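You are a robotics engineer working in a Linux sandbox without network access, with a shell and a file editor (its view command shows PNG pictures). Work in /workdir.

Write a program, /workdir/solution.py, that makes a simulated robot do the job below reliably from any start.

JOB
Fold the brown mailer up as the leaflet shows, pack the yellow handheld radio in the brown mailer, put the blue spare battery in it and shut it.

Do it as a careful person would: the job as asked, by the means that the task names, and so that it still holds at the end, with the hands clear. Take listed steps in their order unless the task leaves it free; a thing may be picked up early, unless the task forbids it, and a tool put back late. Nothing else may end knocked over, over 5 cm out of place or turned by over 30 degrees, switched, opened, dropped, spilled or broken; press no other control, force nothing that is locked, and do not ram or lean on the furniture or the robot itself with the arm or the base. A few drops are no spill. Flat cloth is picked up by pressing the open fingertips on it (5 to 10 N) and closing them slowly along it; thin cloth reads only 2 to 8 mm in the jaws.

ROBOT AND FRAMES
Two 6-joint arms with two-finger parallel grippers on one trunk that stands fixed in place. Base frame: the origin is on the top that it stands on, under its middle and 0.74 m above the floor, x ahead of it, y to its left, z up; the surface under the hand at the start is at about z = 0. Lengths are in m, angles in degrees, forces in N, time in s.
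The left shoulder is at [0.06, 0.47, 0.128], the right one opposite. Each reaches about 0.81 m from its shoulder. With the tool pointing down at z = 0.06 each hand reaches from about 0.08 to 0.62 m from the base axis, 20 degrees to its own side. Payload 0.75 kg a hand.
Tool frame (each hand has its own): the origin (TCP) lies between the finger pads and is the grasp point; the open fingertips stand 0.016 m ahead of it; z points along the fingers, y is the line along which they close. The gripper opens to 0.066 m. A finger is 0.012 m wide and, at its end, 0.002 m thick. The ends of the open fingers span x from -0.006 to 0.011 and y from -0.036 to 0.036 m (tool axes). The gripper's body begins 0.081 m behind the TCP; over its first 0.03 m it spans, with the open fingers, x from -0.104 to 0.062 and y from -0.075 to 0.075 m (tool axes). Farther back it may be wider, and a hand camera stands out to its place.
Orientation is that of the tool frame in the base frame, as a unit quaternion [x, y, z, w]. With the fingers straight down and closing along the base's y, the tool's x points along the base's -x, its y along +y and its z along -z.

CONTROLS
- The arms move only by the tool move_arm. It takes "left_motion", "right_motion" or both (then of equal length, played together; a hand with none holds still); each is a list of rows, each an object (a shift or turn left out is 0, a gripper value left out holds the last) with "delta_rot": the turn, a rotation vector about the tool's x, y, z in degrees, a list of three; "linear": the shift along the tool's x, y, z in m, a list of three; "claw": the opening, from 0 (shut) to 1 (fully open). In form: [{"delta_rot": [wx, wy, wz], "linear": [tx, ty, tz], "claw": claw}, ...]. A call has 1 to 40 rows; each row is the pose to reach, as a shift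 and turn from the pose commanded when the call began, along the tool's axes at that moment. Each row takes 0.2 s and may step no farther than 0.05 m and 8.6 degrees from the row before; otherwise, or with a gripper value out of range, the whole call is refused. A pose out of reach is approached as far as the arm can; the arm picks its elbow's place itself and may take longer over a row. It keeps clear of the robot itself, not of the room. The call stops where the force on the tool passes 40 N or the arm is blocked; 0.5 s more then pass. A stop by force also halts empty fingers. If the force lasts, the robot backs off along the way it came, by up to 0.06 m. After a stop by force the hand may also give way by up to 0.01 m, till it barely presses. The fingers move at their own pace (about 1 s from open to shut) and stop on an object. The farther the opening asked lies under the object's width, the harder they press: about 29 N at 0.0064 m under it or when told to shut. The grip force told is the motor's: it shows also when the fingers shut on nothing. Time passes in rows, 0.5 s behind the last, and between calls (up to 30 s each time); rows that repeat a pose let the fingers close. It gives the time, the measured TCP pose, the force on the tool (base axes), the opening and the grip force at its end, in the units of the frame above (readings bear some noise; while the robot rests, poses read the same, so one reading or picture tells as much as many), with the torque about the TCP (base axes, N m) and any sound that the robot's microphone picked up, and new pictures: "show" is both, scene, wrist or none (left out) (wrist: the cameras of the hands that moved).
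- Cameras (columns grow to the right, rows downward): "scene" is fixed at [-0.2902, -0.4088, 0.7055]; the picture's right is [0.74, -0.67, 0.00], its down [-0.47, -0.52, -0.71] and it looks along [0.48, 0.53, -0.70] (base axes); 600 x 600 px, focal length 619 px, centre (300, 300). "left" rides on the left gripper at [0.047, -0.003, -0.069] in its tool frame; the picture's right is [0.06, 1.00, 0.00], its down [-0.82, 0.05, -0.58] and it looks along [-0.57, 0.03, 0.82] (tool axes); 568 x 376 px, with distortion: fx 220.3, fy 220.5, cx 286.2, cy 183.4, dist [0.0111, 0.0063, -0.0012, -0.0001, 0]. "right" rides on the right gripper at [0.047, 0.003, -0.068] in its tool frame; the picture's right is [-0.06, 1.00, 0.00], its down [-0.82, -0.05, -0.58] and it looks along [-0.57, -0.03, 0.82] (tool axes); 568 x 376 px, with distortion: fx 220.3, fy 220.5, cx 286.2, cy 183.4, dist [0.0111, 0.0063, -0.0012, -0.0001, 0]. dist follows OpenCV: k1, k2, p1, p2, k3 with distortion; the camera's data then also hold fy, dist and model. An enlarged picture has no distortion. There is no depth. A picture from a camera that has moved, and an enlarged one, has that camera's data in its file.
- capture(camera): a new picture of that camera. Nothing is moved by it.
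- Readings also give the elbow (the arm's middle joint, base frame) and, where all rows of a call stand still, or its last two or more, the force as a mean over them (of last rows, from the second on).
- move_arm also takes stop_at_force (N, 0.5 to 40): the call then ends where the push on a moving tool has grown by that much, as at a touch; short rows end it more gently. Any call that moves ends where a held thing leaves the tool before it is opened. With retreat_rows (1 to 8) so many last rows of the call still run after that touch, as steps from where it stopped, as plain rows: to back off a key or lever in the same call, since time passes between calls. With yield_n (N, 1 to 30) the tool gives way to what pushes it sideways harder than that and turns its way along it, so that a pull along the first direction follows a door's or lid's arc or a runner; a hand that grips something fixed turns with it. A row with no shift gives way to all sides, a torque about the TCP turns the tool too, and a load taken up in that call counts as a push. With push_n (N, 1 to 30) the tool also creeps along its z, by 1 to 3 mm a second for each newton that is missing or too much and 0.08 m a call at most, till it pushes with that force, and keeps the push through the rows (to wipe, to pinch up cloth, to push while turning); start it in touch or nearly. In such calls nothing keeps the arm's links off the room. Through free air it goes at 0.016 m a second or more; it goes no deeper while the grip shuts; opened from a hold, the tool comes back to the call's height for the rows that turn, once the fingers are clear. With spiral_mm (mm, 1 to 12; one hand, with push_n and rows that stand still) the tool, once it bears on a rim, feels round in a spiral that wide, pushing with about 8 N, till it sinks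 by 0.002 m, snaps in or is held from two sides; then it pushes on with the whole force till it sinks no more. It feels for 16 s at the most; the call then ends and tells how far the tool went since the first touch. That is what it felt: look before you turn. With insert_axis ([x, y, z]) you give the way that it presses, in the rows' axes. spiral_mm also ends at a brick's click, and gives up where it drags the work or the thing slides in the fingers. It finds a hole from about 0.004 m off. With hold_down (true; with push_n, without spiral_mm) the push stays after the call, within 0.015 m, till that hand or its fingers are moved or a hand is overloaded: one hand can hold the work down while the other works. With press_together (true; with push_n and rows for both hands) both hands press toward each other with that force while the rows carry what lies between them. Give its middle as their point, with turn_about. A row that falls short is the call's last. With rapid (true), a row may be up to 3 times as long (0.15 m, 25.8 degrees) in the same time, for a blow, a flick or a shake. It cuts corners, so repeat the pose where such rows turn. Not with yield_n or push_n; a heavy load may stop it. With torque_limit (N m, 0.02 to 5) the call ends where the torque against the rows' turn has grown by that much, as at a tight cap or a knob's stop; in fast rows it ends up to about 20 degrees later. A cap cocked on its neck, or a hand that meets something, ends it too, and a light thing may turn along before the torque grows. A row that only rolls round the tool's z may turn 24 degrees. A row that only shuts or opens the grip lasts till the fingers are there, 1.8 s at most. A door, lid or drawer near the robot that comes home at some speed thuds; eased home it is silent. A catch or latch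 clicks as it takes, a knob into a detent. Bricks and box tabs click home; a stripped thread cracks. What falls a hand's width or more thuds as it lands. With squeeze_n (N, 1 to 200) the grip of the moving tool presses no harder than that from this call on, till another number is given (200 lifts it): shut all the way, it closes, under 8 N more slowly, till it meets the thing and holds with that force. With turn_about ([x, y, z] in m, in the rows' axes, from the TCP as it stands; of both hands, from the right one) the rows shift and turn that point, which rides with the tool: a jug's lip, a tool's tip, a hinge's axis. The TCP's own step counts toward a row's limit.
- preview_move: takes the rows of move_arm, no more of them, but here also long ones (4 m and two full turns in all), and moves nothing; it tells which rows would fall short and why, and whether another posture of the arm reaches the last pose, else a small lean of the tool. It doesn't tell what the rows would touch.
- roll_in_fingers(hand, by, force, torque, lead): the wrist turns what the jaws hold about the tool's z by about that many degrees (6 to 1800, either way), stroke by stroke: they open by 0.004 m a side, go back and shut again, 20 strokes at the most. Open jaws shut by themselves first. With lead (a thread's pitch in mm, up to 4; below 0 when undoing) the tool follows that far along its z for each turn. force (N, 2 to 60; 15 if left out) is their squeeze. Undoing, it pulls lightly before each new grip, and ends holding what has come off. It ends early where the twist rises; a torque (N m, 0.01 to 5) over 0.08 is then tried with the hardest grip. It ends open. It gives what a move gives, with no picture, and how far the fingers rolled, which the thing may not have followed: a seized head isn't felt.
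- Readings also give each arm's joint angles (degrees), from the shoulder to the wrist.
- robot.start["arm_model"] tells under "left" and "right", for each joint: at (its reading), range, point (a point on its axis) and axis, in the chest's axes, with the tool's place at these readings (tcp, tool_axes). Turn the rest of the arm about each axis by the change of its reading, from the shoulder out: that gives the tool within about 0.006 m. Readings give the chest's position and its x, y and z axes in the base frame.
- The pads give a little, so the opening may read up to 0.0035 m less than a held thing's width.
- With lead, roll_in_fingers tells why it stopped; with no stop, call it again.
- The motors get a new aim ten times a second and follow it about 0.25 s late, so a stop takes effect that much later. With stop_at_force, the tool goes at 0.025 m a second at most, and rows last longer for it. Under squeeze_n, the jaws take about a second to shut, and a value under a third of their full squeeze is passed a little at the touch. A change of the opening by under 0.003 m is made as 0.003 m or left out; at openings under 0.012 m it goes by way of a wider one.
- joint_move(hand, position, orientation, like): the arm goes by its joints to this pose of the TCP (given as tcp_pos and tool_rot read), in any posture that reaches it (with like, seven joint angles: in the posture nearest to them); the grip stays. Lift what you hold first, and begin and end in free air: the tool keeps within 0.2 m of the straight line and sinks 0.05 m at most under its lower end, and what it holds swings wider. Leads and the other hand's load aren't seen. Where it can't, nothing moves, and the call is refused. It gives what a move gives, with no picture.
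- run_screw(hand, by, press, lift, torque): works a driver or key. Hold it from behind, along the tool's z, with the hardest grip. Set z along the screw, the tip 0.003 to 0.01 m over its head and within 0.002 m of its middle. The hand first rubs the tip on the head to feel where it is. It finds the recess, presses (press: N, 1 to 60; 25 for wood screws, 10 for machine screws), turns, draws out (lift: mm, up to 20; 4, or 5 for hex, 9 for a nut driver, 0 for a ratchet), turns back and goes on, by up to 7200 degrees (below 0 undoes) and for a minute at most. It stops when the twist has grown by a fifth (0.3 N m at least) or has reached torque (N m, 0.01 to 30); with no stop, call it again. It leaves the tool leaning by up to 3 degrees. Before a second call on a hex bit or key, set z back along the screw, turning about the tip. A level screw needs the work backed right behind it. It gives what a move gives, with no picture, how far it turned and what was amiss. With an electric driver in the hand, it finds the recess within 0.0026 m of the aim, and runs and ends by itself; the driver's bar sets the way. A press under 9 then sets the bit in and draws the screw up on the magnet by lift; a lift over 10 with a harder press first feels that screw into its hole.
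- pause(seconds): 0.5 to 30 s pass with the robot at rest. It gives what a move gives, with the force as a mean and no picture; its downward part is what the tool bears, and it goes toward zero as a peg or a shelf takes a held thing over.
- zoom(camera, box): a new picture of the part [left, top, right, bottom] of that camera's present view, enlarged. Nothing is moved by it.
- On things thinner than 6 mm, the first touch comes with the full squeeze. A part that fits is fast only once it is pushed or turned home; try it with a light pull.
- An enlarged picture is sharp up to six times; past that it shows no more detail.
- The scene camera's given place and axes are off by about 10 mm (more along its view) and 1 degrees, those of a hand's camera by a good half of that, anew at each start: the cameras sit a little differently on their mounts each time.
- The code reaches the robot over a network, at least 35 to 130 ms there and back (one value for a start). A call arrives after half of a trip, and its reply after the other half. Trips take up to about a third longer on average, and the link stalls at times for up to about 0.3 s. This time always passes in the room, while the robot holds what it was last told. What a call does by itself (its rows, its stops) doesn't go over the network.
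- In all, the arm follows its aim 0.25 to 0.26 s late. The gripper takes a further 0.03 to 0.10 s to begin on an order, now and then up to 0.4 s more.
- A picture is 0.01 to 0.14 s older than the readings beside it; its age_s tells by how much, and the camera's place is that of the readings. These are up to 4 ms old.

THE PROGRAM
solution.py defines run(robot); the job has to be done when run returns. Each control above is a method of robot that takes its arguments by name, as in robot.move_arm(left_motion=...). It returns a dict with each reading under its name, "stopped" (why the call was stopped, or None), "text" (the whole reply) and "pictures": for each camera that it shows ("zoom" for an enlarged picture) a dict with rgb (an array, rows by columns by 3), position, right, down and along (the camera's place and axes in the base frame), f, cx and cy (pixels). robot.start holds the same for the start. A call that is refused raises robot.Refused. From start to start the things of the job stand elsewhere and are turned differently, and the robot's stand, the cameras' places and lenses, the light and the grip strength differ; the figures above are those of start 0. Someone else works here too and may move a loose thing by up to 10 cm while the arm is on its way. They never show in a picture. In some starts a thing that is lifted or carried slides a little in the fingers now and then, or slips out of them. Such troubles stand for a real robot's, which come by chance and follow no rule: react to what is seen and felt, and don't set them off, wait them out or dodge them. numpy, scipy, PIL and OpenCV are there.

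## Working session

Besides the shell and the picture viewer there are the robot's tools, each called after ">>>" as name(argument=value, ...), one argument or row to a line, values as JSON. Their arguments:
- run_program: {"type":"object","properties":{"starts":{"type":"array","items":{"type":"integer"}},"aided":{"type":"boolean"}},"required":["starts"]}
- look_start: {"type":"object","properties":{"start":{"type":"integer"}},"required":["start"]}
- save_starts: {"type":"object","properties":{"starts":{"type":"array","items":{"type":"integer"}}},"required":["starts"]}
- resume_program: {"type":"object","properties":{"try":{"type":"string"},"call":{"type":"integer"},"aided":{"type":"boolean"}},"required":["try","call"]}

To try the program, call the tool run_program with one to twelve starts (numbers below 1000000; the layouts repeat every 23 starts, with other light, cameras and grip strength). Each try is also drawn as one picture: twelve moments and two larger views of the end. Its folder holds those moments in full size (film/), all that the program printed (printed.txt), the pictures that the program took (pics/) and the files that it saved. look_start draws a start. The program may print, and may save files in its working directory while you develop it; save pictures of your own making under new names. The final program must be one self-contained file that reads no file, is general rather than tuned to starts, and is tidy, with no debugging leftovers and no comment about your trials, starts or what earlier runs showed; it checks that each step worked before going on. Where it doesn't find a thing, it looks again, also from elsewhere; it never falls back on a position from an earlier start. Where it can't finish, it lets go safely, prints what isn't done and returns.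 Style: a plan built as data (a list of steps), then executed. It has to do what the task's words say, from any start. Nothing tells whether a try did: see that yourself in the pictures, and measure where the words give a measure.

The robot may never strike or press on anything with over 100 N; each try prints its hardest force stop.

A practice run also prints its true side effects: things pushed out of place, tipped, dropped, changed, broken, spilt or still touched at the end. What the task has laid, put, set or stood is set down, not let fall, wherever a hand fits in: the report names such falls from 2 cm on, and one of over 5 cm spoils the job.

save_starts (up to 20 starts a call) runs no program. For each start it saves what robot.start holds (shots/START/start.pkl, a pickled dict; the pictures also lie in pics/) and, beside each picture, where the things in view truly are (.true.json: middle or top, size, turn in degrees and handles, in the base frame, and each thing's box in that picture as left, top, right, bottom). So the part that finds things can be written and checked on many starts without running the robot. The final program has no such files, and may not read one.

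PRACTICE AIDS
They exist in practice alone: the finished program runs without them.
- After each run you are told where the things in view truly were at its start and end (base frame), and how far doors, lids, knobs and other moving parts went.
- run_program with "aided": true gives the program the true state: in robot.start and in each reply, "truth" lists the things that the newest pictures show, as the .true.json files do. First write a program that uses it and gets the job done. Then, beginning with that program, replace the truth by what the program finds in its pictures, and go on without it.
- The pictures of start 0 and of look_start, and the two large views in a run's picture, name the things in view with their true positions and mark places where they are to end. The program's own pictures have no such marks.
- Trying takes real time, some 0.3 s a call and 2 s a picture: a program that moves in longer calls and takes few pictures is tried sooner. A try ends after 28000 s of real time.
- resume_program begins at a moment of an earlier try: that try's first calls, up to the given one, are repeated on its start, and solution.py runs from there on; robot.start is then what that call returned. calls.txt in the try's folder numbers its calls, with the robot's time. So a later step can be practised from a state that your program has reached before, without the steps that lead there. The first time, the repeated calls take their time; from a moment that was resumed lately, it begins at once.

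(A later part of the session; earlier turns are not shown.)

```bash
cd /workdir && ls -la . src dev runs && wc -l src/* dev/*.py
```

```text
.:
total 80
drwxr-xr-x  9 agent agent  4096 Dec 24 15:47 .
drwxr-xr-x 22 root  root   4096 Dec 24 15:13 ..
drwxr-xr-x  2 agent agent  4096 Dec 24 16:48 dev
drwxr-xr-x  2 agent agent  4096 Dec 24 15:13 pics
drwxr-xr-x 20 agent agent  4096 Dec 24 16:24 runs
drwxr-xr-x 28 agent agent  4096 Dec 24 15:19 shots
-rw-r--r--  1 agent agent 44818 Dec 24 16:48 solution.py
drwxr-xr-x  2 agent agent  4096 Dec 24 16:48 src
drwxr-xr-x  3 agent agent  4096 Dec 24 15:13 start0
drwxr-xr-x  2 agent agent  4096 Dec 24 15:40 tmp

dev:
total 124
drwxr-xr-x 2 agent agent 4096 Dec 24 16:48 .
drwxr-xr-x 9 agent agent 4096 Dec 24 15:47 ..
-rw-r--r-- 1 agent agent  929 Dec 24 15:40 a1.py
-rw-r--r-- 1 agent agent 2463 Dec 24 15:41 a2.py
-rw-r--r-- 1 agent agent 1717 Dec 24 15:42 a3.py
-rw-r--r-- 1 agent agent 1545 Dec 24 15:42 a4.py
-rwxr-xr-x 1 agent agent  587 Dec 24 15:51 build.py
-rw-r--r-- 1 agent agent 3300 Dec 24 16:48 devtools.py
-rw-r--r-- 1 agent agent 4463 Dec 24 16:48 dry.py
-rw-r--r-- 1 agent agent  843 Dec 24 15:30 e1.py
-rw-r--r-- 1 agent agent 1729 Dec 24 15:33 e2.py
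-rw-r--r-- 1 agent agent  677 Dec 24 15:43 e3.py
-rw-r--r-- 1 agent agent  775 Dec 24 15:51 e4.py
-rw-r--r-- 1 agent agent  914 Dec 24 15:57 e5.py
-rw-r--r-- 1 agent agent 1447 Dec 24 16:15 e6.py
-rw-r--r-- 1 agent agent  933 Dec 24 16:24 e7.py
-rw-r--r-- 1 agent agent  472 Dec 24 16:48 e8.py
-rw-r--r-- 1 agent agent 1547 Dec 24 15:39 kin.py
-rw-r--r-- 1 agent agent 4162 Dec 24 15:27 lib0.py
-rwxr-xr-x 1 agent agent   44 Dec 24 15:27 mk.sh
-rw-r--r-- 1 agent agent 1054 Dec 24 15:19 montage.py
-rw-r--r-- 1 agent agent  705 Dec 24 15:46 plot.py
-rw-r--r-- 1 agent agent  778 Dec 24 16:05 reach.py
-rw-r--r-- 1 agent agent 1506 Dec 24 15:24 rect.py
-rw-r--r-- 1 agent agent  742 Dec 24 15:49 t_find.py
-rw-r--r-- 1 agent agent  595 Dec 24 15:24 tile.py
-rw-r--r-- 1 agent agent  694 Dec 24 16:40 top.py
-rw-r--r-- 1 agent agent 5172 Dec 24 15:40 vis0.py

runs:
total 80
drwxr-xr-x 20 agent agent 4096 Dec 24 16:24 .
drwxr-xr-x  9 agent agent 4096 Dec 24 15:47 ..
drwxr-xr-x  3 agent agent 4096 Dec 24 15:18 002_start1
drwxr-xr-x  4 agent agent 4096 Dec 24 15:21 004_start1
drwxr-xr-x  4 agent agent 4096 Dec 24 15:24 005_start7
drwxr-xr-x  4 agent agent 4096 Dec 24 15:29 006_start21
drwxr-xr-x  4 agent agent 4096 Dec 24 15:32 007_start14
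drwxr-xr-x  4 agent agent 4096 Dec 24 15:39 008_start10
drwxr-xr-x  4 agent agent 4096 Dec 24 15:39 008_start14
drwxr-xr-x  4 agent agent 4096 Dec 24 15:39 008_start21
drwxr-xr-x  4 agent agent 4096 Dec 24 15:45 009_start21
drwxr-xr-x  4 agent agent 4096 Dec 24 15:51 010_start14
drwxr-xr-x  4 agent agent 4096 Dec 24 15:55 011_start14
drwxr-xr-x  4 agent agent 4096 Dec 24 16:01 012_start14
drwxr-xr-x  4 agent agent 4096 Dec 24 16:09 013_start14
drwxr-xr-x  4 agent agent 4096 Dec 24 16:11 014_start14
drwxr-xr-x  4 agent agent 4096 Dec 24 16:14 015_start14
drwxr-xr-x  4 agent agent 4096 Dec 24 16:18 016_start14
drwxr-xr-x  4 agent agent 4096 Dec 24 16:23 017_start14
drwxr-xr-x  4 agent agent 4096 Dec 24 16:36 018_start14

src:
total 60
drwxr-xr-x 2 agent agent  4096 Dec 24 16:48 .
drwxr-xr-x 9 agent agent  4096 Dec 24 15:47 ..
-rw-r--r-- 1 agent agent 12595 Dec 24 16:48 10_core.py
-rw-r--r-- 1 agent agent  5606 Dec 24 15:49 20_mailer.py
-rw-r--r-- 1 agent agent  8657 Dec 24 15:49 30_vision.py
-rw-r--r-- 1 agent agent  4575 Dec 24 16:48 40_cell.py
-rw-r--r-- 1 agent agent  6823 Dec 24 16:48 50_fold.py
  284 src/10_core.py
  118 src/20_mailer.py
  160 src/30_vision.py
   81 src/40_cell.py
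  126 src/50_fold.py
   16 dev/a1.py
   40 dev/a2.py
   29 dev/a3.py
   33 dev/a4.py
   12 dev/build.py
   54 dev/devtools.py
   64 dev/dry.py
   19 dev/e1.py
   26 dev/e2.py
   13 dev/e3.py
   11 dev/e4.py
   13 dev/e5.py
   18 dev/e6.py
   13 dev/e7.py
    8 dev/e8.py
   29 dev/kin.py
   71 dev/lib0.py
   20 dev/montage.py
   10 dev/plot.py
   11 dev/reach.py
   26 dev/rect.py
   10 dev/t_find.py
   14 dev/tile.py
   14 dev/top.py
   77 dev/vis0.py
 1420 total
```

```bash
cd /workdir && cat src/10_core.py src/20_mailer.py
```

```text
import cv2
import numpy as np
from scipy.ndimage import map_coordinates
from scipy.spatial.transform import Rotation

HANDS = ("left", "right")
SIDE = {"left": 1, "right": -1}
OTHER = {"left": "right", "right": "left"}
OPENING = 66.0
TIP = 16.0
EX, EY, EZ = np.eye(3)


class Failed(Exception):
    """A step did not have its effect."""


# ---------------------------------------------------------------- geometry

def vec(*values):
    return np.array(values, float)


def unit(v):
    v = np.asarray(v, float)
    return v / np.linalg.norm(v)


def sin(degrees):
    return np.sin(np.radians(degrees))


def cos(degrees):
    return np.cos(np.radians(degrees))


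def spin(rotvec):
    """Rotation matrix of a rotation vector in degrees."""
    return cv2.Rodrigues(np.radians(np.asarray(rotvec, float)))[0]


def turn_of(matrix):
    """Rotation vector of a rotation matrix, in degrees."""
    return Rotation.from_matrix(matrix).as_rotvec(degrees=True)


def heading(azimuth):
    return vec(cos(azimuth), sin(azimuth), 0)


def axes(along, closing):
    """Tool axes with the fingers along one direction and closing along the other."""
    z = unit(along)
    y = unit(closing - z * (z @ closing))
    return np.c_[np.cross(y, z), y, z]


# ---------------------------------------------------------------- arms

class Arm:
    """Kinematics of one arm, its calibration and a model of its soft joints."""

    JOINTS = [0, 1, 3, 4, 5, 6]
    FRICTION = vec(0.20, 0.42, 0.42, 0.14, 0.06, 0.20)   # degrees of dead band, each way
    SOFTNESS = vec(0.85, 0.275, 0.27, 1.0, 0.34, 5.6)    # degrees per N m
    SAG = vec(0.0, 0.145, 0.16, 1.0, 0.3, 1.0)           # degrees per N m of own weight
    MASSES = (0.8, 0.32, 0.41, 0.12, 0.7)

    def __init__(self, name, start):
        model = start["arm_model"][name]
        chest = np.array(start["chest position"])
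        pick = lambda key: np.array(model[key], float)[self.JOINTS]
        self.name = name
        self.home, self.limits = pick("at"), pick("range")
        self.points = 1e3 * (pick("point") + chest)
        self.hinges = np.array([unit(a) for a in pick("axis")])
        self.tcp = 1e3 * (np.array(model["tcp"]) + chest)
        self.frame = Rotation.from_matrix(np.array(model["tool_axes"]).T).as_matrix()
        self.zero = np.zeros(6)         # true joint angles minus read ones
        self.mount = np.zeros(6)        # shift and turn of the camera on its mount
        self.lean = np.zeros(6)         # side of the dead band that each joint was last sent to
        self.trim = np.zeros(6)         # correction learnt while settling
        self.q = self.home.copy()
        self.read(start)
        self.aim = self.q - self.sag(self.q)
        self.goal = Way(*self.pose(), claw=self.width / OPENING)
        self.goal_q = self.q.copy()

    def chain(self, q):
        """TCP, tool axes, joint points and joint axes at these joint angles."""
        turn, shift, points, hinges = np.eye(3), np.zeros(3), [], []
        for point, hinge, angle in zip(self.points, self.hinges, q - self.home):
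            points.append(turn @ point + shift)
            hinges.append(turn @ hinge)
            step = spin(hinge * angle)
            shift = shift + turn @ (point - step @ point)
            turn = turn @ step
        return turn @ self.tcp + shift, turn @ self.frame, np.array(points), np.array(hinges)

    def solve(self, p, R, q):
        """Joint angles for a pose, searched from q, and how far they miss it."""
        q = q.copy()
        for _ in range(40):
            p0, R0, points, hinges = self.chain(q)
            error = np.r_[p - p0, 3 * turn_of(R @ R0.T)]
            if np.abs(error).max() < 0.01:
                break
            J = np.vstack([np.radians(np.cross(hinges, p0 - points)).T, 3 * hinges.T])
            step = np.linalg.solve(J.T @ J + 1e-3 * np.eye(6), J.T @ error)
            q = np.clip(q + step * min(1, 20 / np.abs(step).max()), *self.limits.T)
        return q, np.linalg.norm(error)

    def sag(self, q):
        p, R, points, hinges = self.chain(q)
        centres = [0.3 * points[1] + 0.7 * points[2], *(points[2:5] + points[3:6]) / 2, p - R @ vec(10, 0, 115)]
        torque = np.zeros(6)
        for joint, (mass, centre) in enumerate(zip(self.MASSES, centres), 2):
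            torque[:joint] -= 9.81e-3 * mass * np.cross(hinges[:joint], centre - points[:joint])[:, 2]
        return self.SAG * torque

    def give(self, q, force, at):
        """How much farther the joints must be aimed to press with this force at a point of the tool."""
        p, R, points, hinges = self.chain(q)
        return self.SOFTNESS * 1e-3 * (np.cross(hinges, p + R @ at - points) @ force)

    def read(self, reply):
        get = lambda key: np.array(reply[f"{self.name}_{key}"], float)
        p, R = 1e3 * get("tcp_pos"), Rotation.from_quat(get("tool_rot")).as_matrix()
        self.q = self.solve(p, R, get("joint angles")[self.JOINTS])[0]
        self.width = 1e3 * float(get("gripper_width"))
        self.force = get("mean force" if f"{self.name}_mean force" in reply else "contact_force")

    def pose(self):
        return self.chain(self.q + self.zero)[:2]

    def point(self, at):
        p, R = self.pose()
        return p + R @ at

    def anchor(self):
        """Let the present way point follow a new calibration."""
        self.goal.p, self.goal.R = self.chain(self.goal_q + self.zero)[:2]

    def posture(self, way, near=None):
        """Joint readings at a way point: with the elbow up and the wrist bent down, or near the given ones."""
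        if near is None:
            wrist, side = way.p - 220 * way.R[:, 2] - self.points[0], SIDE[self.name]
            waist = -side * np.degrees(np.arctan2(wrist[1], wrist[0]))
            yaw = side * (np.degrees(np.arctan2(way.R[1, 1], way.R[0, 1])) - 90)
            near = vec(waist, 10, 100, 0, 70, (waist + yaw + 180) % 360 - 180)
        q, miss = self.solve(way.p, way.R, near + self.zero)
        if miss > 2:
            raise Failed(f"the {self.name} hand cannot reach {way.p.round()}")
        return q - self.zero

    def aim_for(self, way, q):
        """Joint aims that bring the joints to q and the tool to press as the way point says."""
        self.lean = np.clip(self.lean + (q - self.goal_q) / 0.15, -1, 1)
        self.goal, self.goal_q = way, q
        return q - self.sag(q) + self.FRICTION * self.lean + self.give(q, way.force, way.at) + self.trim


class Way:
    """A way point: true TCP, tool axes, opening, and the force to exert at a point of the tool."""

    def __init__(self, p, R, claw=None, force=(0, 0, 0), at=(0, 0, TIP)):
        self.p, self.R, self.claw = np.array(p, float), R, claw
        self.force, self.at = np.array(force, float), np.array(at, float)

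    def but(self, shift=(0, 0, 0), claw=None, force=None):
        return Way(self.p + shift, self.R, self.claw if claw is None else claw,
                   self.force if force is None else force, self.at)

    def back(self, distance):
        """The same, drawn back along the fingers and pressing on nothing."""
        return self.but(-distance * self.R[:, 2], force=(0, 0, 0))

    def towards(self, other, share):
        mix = lambda a, b: a + (b - a) * share
        R = self.R @ spin(share * turn_of(self.R.T @ other.R))
        at = mix(self.at, other.at)
        p = mix(self.p + self.R @ self.at, other.p + other.R @ other.at) - R @ at
        return Way(p, R, mix(self.claw, other.claw), mix(self.force, other.force), at)

    def rows_to(self, other, step):
        turn = np.linalg.norm(turn_of(self.R.T @ other.R))
        return max(np.linalg.norm(other.p - self.p) / step, turn / min(7, 0.6 * step),
                   abs(other.claw - self.claw) * 33 / step, np.linalg.norm(other.force - self.force) / (1 + step), 1)


class Rig:
    """The robot, moved in true coordinates (mm)."""

    def __init__(self, robot):
        self.robot = robot
        self.arms = {hand: Arm(hand, robot.start) for hand in HANDS}

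    def call(self, control, **arguments):
        reply = getattr(self.robot, control)(**arguments)
        if "left_tcp_pos" in reply:
            for arm in self.arms.values():
                arm.read(reply)
        return reply

    def jump(self, hand, way):
        """Go by the joints; this also tells exactly what the arm is commanded to."""
        arm = self.arms[hand]
        way = way.but(claw=arm.goal.claw)
        arm.trim = np.zeros(6)
        arm.aim = arm.aim_for(way, arm.posture(way))
        p, R = arm.chain(arm.aim)[:2]
        self.call("joint_move", hand=hand, position=(p / 1e3).tolist(), like=np.insert(arm.aim, 2, 0).tolist(),
                  orientation=Rotation.from_matrix(R).as_quat().tolist())

    def move(self, paths, speed=100, rest=0, **options):
        """Follow lists of way points, one list for each hand that moves, side by side. Speed is in mm/s."""
        aims = {hand: [] for hand in paths}
        for hand in paths:
            self.arms[hand].anchor()
        for index in range(max(map(len, paths.values()))):
            legs = {}
            for hand, path in paths.items():
                begin, end = self.arms[hand].goal, path[min(index, len(path) - 1)]
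                legs[hand] = begin, end.but(claw=begin.claw if end.claw is None else None)
            count = int(np.ceil(max(a.rows_to(b, 0.2 * speed) for a, b in legs.values()) - 1e-6))
            for hand, (begin, end) in legs.items():
                arm = self.arms[hand]
                for row in range(1, count + 1):
                    way = begin.towards(end, row / count)
                    aims[hand].append((arm.aim_for(way, arm.posture(way, arm.goal_q)), way.claw))
        self.play({hand: rows + rows[-1:] * rest for hand, rows in aims.items()}, **options)

    def swing(self, paths, rest=0):
        """Go briskly through way points in free air, joint by joint."""
        aims = {}
        for hand, path in paths.items():
            arm, aims[hand] = self.arms[hand], []
            arm.trim = np.zeros(6)
            for way in path:
                way = way.but(claw=arm.goal.claw if way.claw is None else None)
                begin, end = arm.goal_q, arm.posture(way)
                poses = [arm.chain(q)[:2] for q in np.linspace(begin, end, 9)]
                count = max(np.abs(end - begin).max() / 14, *(
                    8 * max(np.linalg.norm(p1 - p0) / 55, np.linalg.norm(turn_of(R0.T @ R1)) / 16)
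                    for (p0, R0), (p1, R1) in zip(poses, poses[1:])))
                for q in np.linspace(begin, end, int(count) + 2)[1:]:
                    aims[hand].append((arm.aim_for(way, q), way.claw))
        count = max(map(len, aims.values())) + rest
        self.play({hand: rows + rows[-1:] * (count - len(rows)) for hand, rows in aims.items()}, rapid=True)

    def play(self, aims, **options):
        for first in range(0, len(next(iter(aims.values()))), 40):
            motions = {}
            for hand, rows in aims.items():
                arm = self.arms[hand]
                p0, R0 = arm.chain(arm.aim)[:2]
                motions[hand + "_motion"] = motion = []
                for arm.aim, claw in rows[first:first + 40]:
                    p, R = arm.chain(arm.aim)[:2]
                    motion.append({"linear": (R0.T @ (p - p0) / 1e3).tolist(),
                                   "delta_rot": turn_of(R0.T @ R).tolist(), "claw": float(np.clip(claw, 0, 1))})
            reply = self.call("move_arm", **motions, **options)
            if reply["stopped"]:
                for hand in aims:
                    arm = self.arms[hand]
                    arm.aim, arm.goal_q = arm.q.copy(), arm.q.copy()
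                    arm.goal = Way(*arm.pose(), claw=arm.goal.claw)
                raise Failed(f"a move was stopped: {reply['stopped']}")

    def settle(self, hands, within=1.2, tries=2):
        """Trim the aims of hands in free air until they stand at their way points."""
        for _ in range(tries):
            aims = {}
            for hand in hands:
                arm = self.arms[hand]
                if np.linalg.norm(arm.point(arm.goal.at) - arm.goal.p - arm.goal.R @ arm.goal.at) < within:
                    continue
                error = arm.goal_q - arm.q
                lean = np.clip(arm.lean + error / 0.15, -1, 1)
                step = 0.8 * error + arm.FRICTION * (lean - arm.lean)
                arm.lean, arm.trim = lean, arm.trim + 0.8 * error
                aims[hand] = [(arm.aim + step, arm.goal.claw)] * 2
            if aims:
                self.play(aims)


# ---------------------------------------------------------------- the mailer
# Its own frame: u from the front wall to the lid, v to the left, z up from the table (mm).

CARD = 3.0
HALF_U, HALF_V, WALL = 54.0, 90.9, 65.0
EAR_V, WING_V, LID, SPINE, INNER = 87.4, 79.6, 104.5, 6.6, 62.4
SLOTS = [[(a, s * 81.7), (b, s * 81.7), (b, s * 86.2), (a, s * 86.2)]
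         for s in (1, -1) for a, b in ((16.8, 39.6), (-39.6, -16.8))]


def die_cut():
    """Each panel of the flat blank: parent, a point of its crease, the way it lies from there, outline."""
    across = lambda half: half + [(u, -v) for u, v in half[::-1]]
    along = lambda half: half + [(-u, v) for u, v in half[::-1]]
    panels = {
        "floor": (None, None, None, across([(-54, 90.9), (54, 90.9)])),
        "front": ("floor", (-54, 0), (-1, 0), across([(-54, 87.4), (-118.8, 87.4), (-118.8, 11), (-113.3, 9.6),
                                                      (-109.3, 5.6), (-107.8, 0.1)])),
        "back": ("floor", (54, 0), (1, 0), across([(54, 87.4), (119, 87.4)])),
        "lid": ("back", (119, 0), (1, 0), across([(119, 79.6), (223.5, 79.6)])),
        "tuck": ("lid", (223.5, 0), (1, 0), across([(223.5, 75.4), (261.5, 75.4), (269.2, 73.9), (275.6, 69.5),
                                                    (280, 63.1), (281.5, 55.4)])),
    }
    ear = [(57, 87.4), (57, 133), (60.9, 137), (100.9, 137), (114.9, 112.3), (116.7, 87.4)]
    for hand, s in SIDE.items():
        for name, parent, v, outline in (
                ("front ear", "front", 87.4, [(-u, v) for u, v in ear]),
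                ("back ear", "back", 87.4, ear),
                ("wing", "lid", 79.6, [(121.8, 79.6), (123, 89.4), (126.2, 98), (133.1, 108.4), (141.3, 116.8),
                                       (152.7, 126.3), (165.4, 135.4), (196.9, 135.4), (216.8, 79.6)]),
                ("outer", "floor", 90.9, along([(54, 90.9), (55.2, 96.7), (55.2, 155.9)])),
                ("spine", f"{hand} outer", 155.9, along([(51.2, 155.9), (51, 162.5)])),
                ("inner", f"{hand} spine", 162.5, along([(51, 162.5), (48.4, 224.9), (38.6, 224.9), (36.8, 228),
                                                         (19.5, 228), (18, 224.9)]))):
            panels[f"{hand} {name}"] = (parent, (0, s * v), (0, s), [(u, s * v) for u, v in outline])
    return panels


PANELS = die_cut()
NAMES = list(PANELS)


def inside(points, outline):
    """Which of these plane points lie within a polygon."""
    a = np.asarray(outline, float)
    b = np.roll(a, -1, 0)
    x, y = points[:, :1], points[:, 1:2]
    crossing = a[:, 0] + (y - a[:, 1]) * (b[:, 0] - a[:, 0]) / (b[:, 1] - a[:, 1] + 1e-12)
    return (((a[:, 1] > y) != (b[:, 1] > y)) & (x < crossing)).sum(1) % 2 == 1


def edge_samples(step=3.5):
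    """Points along the panels' edges, with their outward directions and their panels."""
    points, normals, owners = [], [], []
    for index, outline, sense in [(i, p[3], 1) for i, p in enumerate(PANELS.values())] + [(0, s, -1) for s in SLOTS]:
        corners = np.array(outline, float)
        sense *= np.sign(cv2.contourArea(corners.astype(np.float32), True))
        for a, b in zip(corners, np.roll(corners, -1, 0)):
            length = np.linalg.norm(b - a)
            count = int(length / step) if length > 5 else 0
            for k in range(count):
                points.append(a + (b - a) * (k + 0.5) / count)
                normals.append(sense * vec(b[1] - a[1], a[0] - b[0]) / length)
                owners.append(index)
    flat = lambda rows, z: np.c_[rows, np.full(len(rows), z)]
    return flat(points, CARD / 2), flat(normals, 0), np.array(owners)


EDGE_POINTS, EDGE_NORMALS, EDGE_OWNERS = edge_samples()


class Mailer:
    """Where the mailer lies (x, y, turn) and how far each crease is folded."""

    def __init__(self):
        self.place = np.zeros(3)
        self.folds = np.zeros(len(NAMES))

    def __getitem__(self, name):
        return self.folds[NAMES.index(name)]

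    def __setitem__(self, name, angle):
        self.folds[NAMES.index(name)] = angle

    @property
    def R(self):
        return spin(self.place[2] * EZ)

    def at(self, u, v, z):
        return vec(*self.place[:2], 0) + self.R @ vec(u, v, z)

    def local(self, point):
        return self.R.T @ (point - self.at(0, 0, 0))

    def frames(self):
        """For each panel the turn and the shift that take it from the flat blank to where it is."""
        turns, shifts = [self.R], [self.at(0, 0, 0)]
        for (parent, point, way, _), angle in zip(list(PANELS.values())[1:], self.folds[1:]):
            fold, pivot = spin(angle * vec(way[1], -way[0], 0)), vec(*point, CARD / 2)
            index = NAMES.index(parent)
            shifts.append(shifts[index] + turns[index] @ (pivot - fold @ pivot))
            turns.append(turns[index] @ fold)
        return np.array(turns), np.array(shifts)

    def range_along(self, eye, rays):
        """At which multiple of each ray from the eye the card is first met."""
        nearest = np.full(len(rays), np.inf)
        for name, turn, shift in zip(NAMES, *self.frames()):
            origin, way = turn.T @ (eye - shift), rays @ turn
            share = (np.copysign(CARD / 2, origin[2] - CARD / 2) + CARD / 2 - origin[2]) / (way[:, 2] + 1e-12)
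            spots = origin[:2] + share[:, None] * way[:, :2]
            hit = (share > 0) & inside(spots, PANELS[name][3])
            for slot in SLOTS if name == "floor" else ():
                hit &= ~inside(spots, slot)
            nearest = np.where(hit, np.minimum(nearest, share), nearest)
        return nearest
```

```bash
cd /workdir && cat src/30_vision.py src/40_cell.py
```

```text
# ---------------------------------------------------------------- pictures

class View:
    """A picture, the calibrated place of its camera, and its colours relative to the green table top."""

    def __init__(self, picture, arm=None, mount=None):
        self.rgb = np.asarray(picture["rgb"])
        self.lens = {key: picture[key] for key in ("f", "fy", "cx", "cy", "dist") if key in picture}
        self.arm, self.mount = arm, arm.mount if arm else mount
        self.p = 1e3 * np.array(picture["position"], float)
        self.R = Rotation.from_matrix(np.c_[picture["right"], picture["down"], picture["along"]]).as_matrix()
        if arm:
            self.q = arm.q.copy()
            p, R = arm.chain(self.q)[:2]
            self.p, self.R = R.T @ (self.p - p), R.T @ self.R
        smooth = cv2.GaussianBlur(self.rgb.astype(np.float32), (0, 0), 0.7) + 3
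        self.light = smooth.mean(2)
        red, green = np.log(smooth[..., 0] / smooth[..., 1]), np.log(smooth[..., 1] / smooth[..., 2])
        top = (red < -0.06) & (green > 0) & (green - red > 0.2) & (self.light > 35)
        cast = (np.median(red[top]), np.median(green[top])) if top.sum() > 1000 else (-0.18, 0.15)
        self.red, self.green = red - cast[0], green - cast[1]
        self.table = (self.red < 0.1) & (np.abs(self.green) < 0.13) & (self.light > 22)
        self.card = (self.red > 0.25) & (self.red < 0.6) & (self.green > 0.04) & (self.green < 0.42) & (self.light > 25)
        self.brown = smooth[..., 0] * np.exp(-cast[0] - 0.18) - 0.5 * (smooth[..., 1] + smooth[..., 2])

    def camera(self):
        p, R = self.p + self.R @ self.mount[:3], self.R @ spin(self.mount[3:])
        if self.arm:
            tcp, tool = self.arm.chain(self.q + self.arm.zero)[:2]
            p, R = tcp + tool @ p, tool @ R
        return p, R

    def project(self, points, camera=None):
        """Pixel positions of base-frame points; those behind the camera come far outside the picture."""
        p, R = camera or self.camera()
        local = (points - p) @ R
        depth = np.maximum(local[..., 2], 1.0)
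        x, y = local[..., 0] / depth, local[..., 1] / depth
        k1, k2, p1, p2, k3 = self.lens.get("dist", np.zeros(5))
        r2 = np.minimum(x * x + y * y, 4)
        gain = 1 + r2 * (k1 + r2 * (k2 + r2 * k3))
        x, y = x * gain + 2 * p1 * x * y + p2 * (r2 + 2 * x * x), y * gain + p1 * (r2 + 2 * y * y) + 2 * p2 * x * y
        pixels = np.stack([self.lens["cx"] + self.lens["f"] * x,
                           self.lens["cy"] + self.lens.get("fy", self.lens["f"]) * y], -1)
        return np.where(local[..., 2:] > 20, pixels, -1e4)

    def holds(self, pixels, margin=0):
        height, width = self.light.shape
        return (pixels > margin).all(-1) & (pixels[..., 0] < width - margin) & (pixels[..., 1] < height - margin)

    @staticmethod
    def sample(image, pixels):
        return map_coordinates(image.astype(np.float32), [pixels[..., 1] - 0.5, pixels[..., 0] - 0.5], order=1)


class Edges:
    """The mailer's edges that a view should show against the table, and where it does show them."""

    def __init__(self, view, mailer, reach):
        self.view, self.mailer = view, mailer
        camera = view.camera()
        turns, shifts = (part[EDGE_OWNERS] for part in mailer.frames())
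        placed = lambda flat: np.einsum("nij,nj->ni", turns, flat) + shifts
        rays = camera[0] - placed(EDGE_POINTS)
        facing = np.einsum("ni,ni->n", turns[:, :, 2], rays) / np.linalg.norm(rays, axis=1)
        flat = EDGE_POINTS + np.sign(facing)[:, None] * EZ * CARD / 2
        pixels = view.project(placed(flat), camera)
        outward = view.project(placed(flat + EDGE_NORMALS), camera) - pixels
        normals = view.project(placed(flat + np.cross(EDGE_NORMALS, EZ)), camera) - pixels
        normals = normals[:, ::-1] * (1, -1) / (np.linalg.norm(normals, axis=1, keepdims=True) + 1e-9)
        scale = (normals * outward).sum(1)
        normals *= np.sign(scale)[:, None]
        keep = np.flatnonzero(view.holds(pixels, 5) & (np.abs(facing) > 0.15))
        meets = lambda mm: mailer.range_along(camera[0], placed(flat + mm * EDGE_NORMALS)[keep] - camera[0])
        keep = keep[(meets(-0.5) > 0.99) & np.isinf(meets(3.5))]
        narrow = np.isfinite(meets(9))
        if reach > 8:
            keep, narrow = keep[~narrow], narrow[~narrow]
        self.expected = len(keep)
        shift, found = self.search(pixels[keep], normals[keep], reach, narrow)
        keep = keep[found]
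        self.flat, self.owners, self.normals = flat[keep], EDGE_OWNERS[keep], normals[keep]
        self.seen = pixels[keep] + shift[found, None] * self.normals

    def search(self, pixels, normals, reach, narrow):
        """Along each normal, the nearest good step from card to something else."""
        steps = np.arange(-reach - 10, reach + 10.01, 0.5)
        lines = pixels[:, None] + steps[None, :, None] * normals[:, None]
        total = lambda image: np.pad(np.cumsum(self.view.sample(image, lines), 1), ((0, 0), (1, 0)))
        card, table, brown = total(self.view.card), total(self.view.table), self.view.sample(self.view.brown, lines)
        k = np.arange(20, len(steps) - 20)
        drop = (brown[:, k - 1] - brown[:, k + 1]) * self.view.holds(lines[:, k], 3)
        on_card = (card[:, k - 2] - card[:, k - 10]) / 8 > 0.7
        on_table = ((table[:, k + 20] - table[:, k + 3]) / 17 > 0.35) | (narrow[:, None] & (drop > 3))
        score = drop * on_card * on_table * (1 - 0.5 * np.abs(steps[k]) / reach)
        rows, best = np.arange(len(pixels)), score.argmax(1)
        found = (score[rows, best] > 1) & (best > 0) & (best < len(k) - 1)
        best = np.clip(best, 1, len(k) - 2)
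        a, b, c = drop[rows, best - 1], drop[rows, best], drop[rows, best + 1]
        return steps[k][best] + 0.5 * np.clip(0.5 * (a - c) / (a - 2 * b + c - 1e-6), -1, 1), found

    def misfit(self, frames=None):
        turns, shifts = frames or self.mailer.frames()
        points = np.einsum("nij,nj->ni", turns[self.owners], self.flat) + shifts[self.owners]
        return ((self.view.project(points) - self.seen) * self.normals).sum(1)

    def agreeing(self):
        return np.abs(self.misfit()) < 1.5


def fit(views, mailer, unknowns, reaches, centres=None):
    """Adjust the unknowns, given as (array, index, spread), till the mailer's edges lie where the views show them."""
    get = lambda: np.array([array[index] for array, index, _ in unknowns])
    spread = np.array([s for _, _, s in unknowns], float)
    centres = get() if centres is None else centres

    def misfit(values):
        for (array, index, _), value in zip(unknowns, values):
            array[index] = value
        frames = mailer.frames()
        return np.concatenate([e.misfit(frames) for e in edges])

    for reach in reaches:
        edges = [Edges(view, mailer, reach) for view in views]
        values = get()
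        base = misfit(values)
        J = np.array([(misfit(values + 0.01 * e) - base) / 0.01 for e in np.eye(len(values))]).T
        step = np.zeros(len(values))
        for _ in range(5):
            weight = 1 / (1 + ((base + J @ step) / (0.15 * reach)) ** 2) / (0.4 * reach) ** 2
            information = J.T @ (J * weight[:, None]) + np.diag(spread ** -2)
            step = -np.linalg.solve(information, J.T @ (weight * base) + (values - centres) / spread ** 2)
        misfit(values + step)
    return edges, np.sqrt(np.diag(np.linalg.inv(information)))


def loose(array, spreads):
    return [(array, index, spread) for index, spread in enumerate(spreads)]


def search_blank(views, turns):
    """The place at which the flat blank best covers the card that the views show."""
    cell, half = 4.0, 85
    grid = np.stack([*np.meshgrid(np.arange(-400, 800, cell), np.arange(-500, 700, cell)), np.full((300, 300), CARD)], -1)
    evidence = np.zeros(grid.shape[:2], np.float32)
    for view in views:
        evidence += view.sample(1.0 * view.card - view.table, view.project(grid))
    best = (-np.inf, None)
    for turn in turns:
        shape = np.zeros((2 * half + 1, 2 * half + 1), np.uint8)
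        for panel in PANELS.values():
            corners = np.array(panel[3]) @ spin(turn * EZ)[:2, :2].T / cell + half
            cv2.fillPoly(shape, [np.round(16 * corners).astype(np.int32)], 1, shift=4)
        pattern = 2 * shape.astype(np.float32) - cv2.dilate(shape, np.ones((11, 11), np.uint8))
        _, score, _, (column, row) = cv2.minMaxLoc(cv2.matchTemplate(evidence, pattern, cv2.TM_CCORR))
        if score > best[0]:
            best = score, vec(*grid[row + half, column + half, :2], turn)
    return best[1]


# ---------------------------------------------------------------- the work cell

class Cell:
    """The rig, what is known of the mailer, and the ways of looking at it."""

    ZERO_SPREAD = (1.5, 0.6, 0.6, 3.5, 2.0, 4.0)
    MOUNT_SPREAD = (6, 6, 8, 0.5, 0.5, 0.5)

    def __init__(self, robot):
        self.rig = Rig(robot)
        self.arms = self.rig.arms
        self.mailer = Mailer()
        self.scene_mount = np.zeros(6)

    def view(self, camera, box=None):
        if box is None:
            picture = self.rig.call("capture", camera=camera)["pictures"][camera]
        else:
            picture = self.rig.call("zoom", camera=camera, box=[int(x) for x in box])["pictures"]["zoom"]
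        return View(picture, self.arms.get(camera), self.scene_mount)

    def aside(self, hand):
        return Way(vec(270, 380 * SIDE[hand], 220), axes(-EZ, EY))

    def gaze(self, hand, target, distance, lean, pitch, yaw):
        """A way point from which the hand's camera sees the target above the fingers."""
        R = spin(yaw * EZ) @ spin(-SIDE[hand] * lean * EX) @ spin(pitch * EY) @ axes(-EZ, EY)
        return Way(target - R @ (vec(47, 0, -69) + distance * vec(-sin(20), 0, cos(20))), R, claw=1)

    def calibrate(self):
        """Find the blank, then both arms' joint zeros and the cameras' mounts from views of it."""
        rig, mailer = self.rig, self.mailer
        for hand, arm in self.arms.items():
            rig.jump(hand, self.aside(hand))
        scene = self.view("scene")
        mailer.place[:] = search_blank([scene], range(-180, 180, 4))
        scene_unknowns = loose(self.scene_mount, (7, 7, 12, 0.7, 0.7, 0.7))
        fit([scene], mailer, loose(mailer.place, (30, 30, 5)) + scene_unknowns, (10, 8, 5, 3))
        place, everything, all_views = mailer.place.copy(), [], []
        for hand, arm in self.arms.items():
            unknowns = loose(arm.zero, self.ZERO_SPREAD) + loose(arm.mount, self.MOUNT_SPREAD)
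            views = []
            for dx, dy, distance, lean, pitch, yaw in ((0, 0, 330, 20, 10, 0), (0, 30, 260, 10, -15, -50),
                                                       (30, 30, 250, 35, 15, 45), (-40, 110, 190, 0, -10, 30),
                                                       (40, 100, 190, 30, 20, -30), (-40, 60, 190, 30, -20, 0)):
                target = vec(place[0] + 70 + dx, place[1] + SIDE[hand] * dy, 0)
                rig.move({hand: [self.gaze(hand, target, distance, lean, pitch, SIDE[hand] * yaw)]}, speed=150, rest=2)
                views.append(self.view(hand))
                if len(views) == 1:
                    mailer.place[:] = search_blank(views, place[2] + np.arange(-12, 13, 3))
                fit(views, mailer, loose(mailer.place, (12, 12, 1.5)) + unknowns,
                    (30, 30, 20, 12, 8, 4) if len(views) < 4 else (15, 8, 4), np.r_[place, np.zeros(12)])
            rig.move({hand: [self.aside(hand)]}, speed=150)
            everything += unknowns
            all_views += views
            place = mailer.place.copy() if hand == "left" else place
        edges, spread = fit(all_views + [scene], mailer, loose(mailer.place, (20, 20, 3)) + everything + scene_unknowns,
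                            (25, 15, 8, 5, 3, 3), np.r_[place, np.zeros(30)])
        print("calib", mailer.place, [(int(e.agreeing().sum()), e.expected) for e in edges], spread)
        for arm in self.arms.values():
            print(arm.zero, arm.mount)

    def tip(self, spot, lean, closing, claw=0, finger=0, force=(0, 0, 0)):
        """A way point in the mailer's frame for the tip of one finger (-1, 1) or the middle between both (0).

        lean is the azimuth to which the wrist leans and by how much, closing the azimuth of the tool's y.
        """
        along = -sin(lean[1]) * heading(lean[0]) - cos(lean[1]) * EZ
        R = self.mailer.R @ axes(along, spin(lean[1] * np.cross(EZ, heading(lean[0]))) @ heading(closing))
        at = vec(0, finger * (OPENING / 2 * claw + 1), TIP)
        return Way(self.mailer.at(*spot) - R @ at, R, claw, self.mailer.R @ np.asarray(force, float), at)

    def locate(self, cameras, panels=(), slack=5):
        """Measure the mailer's place and the folds of these panels."""
        views = [self.view(camera) for camera in cameras]
        unknowns = loose(self.mailer.place, (slack, slack, slack / 2.5))
        unknowns += [(self.mailer.folds, index, 10 if name in panels else 1) for index, name in enumerate(NAMES) if index]
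        edges, spread = fit(views, self.mailer, unknowns, (20, 12, 8, 4, 3))
        return edges, spread
```

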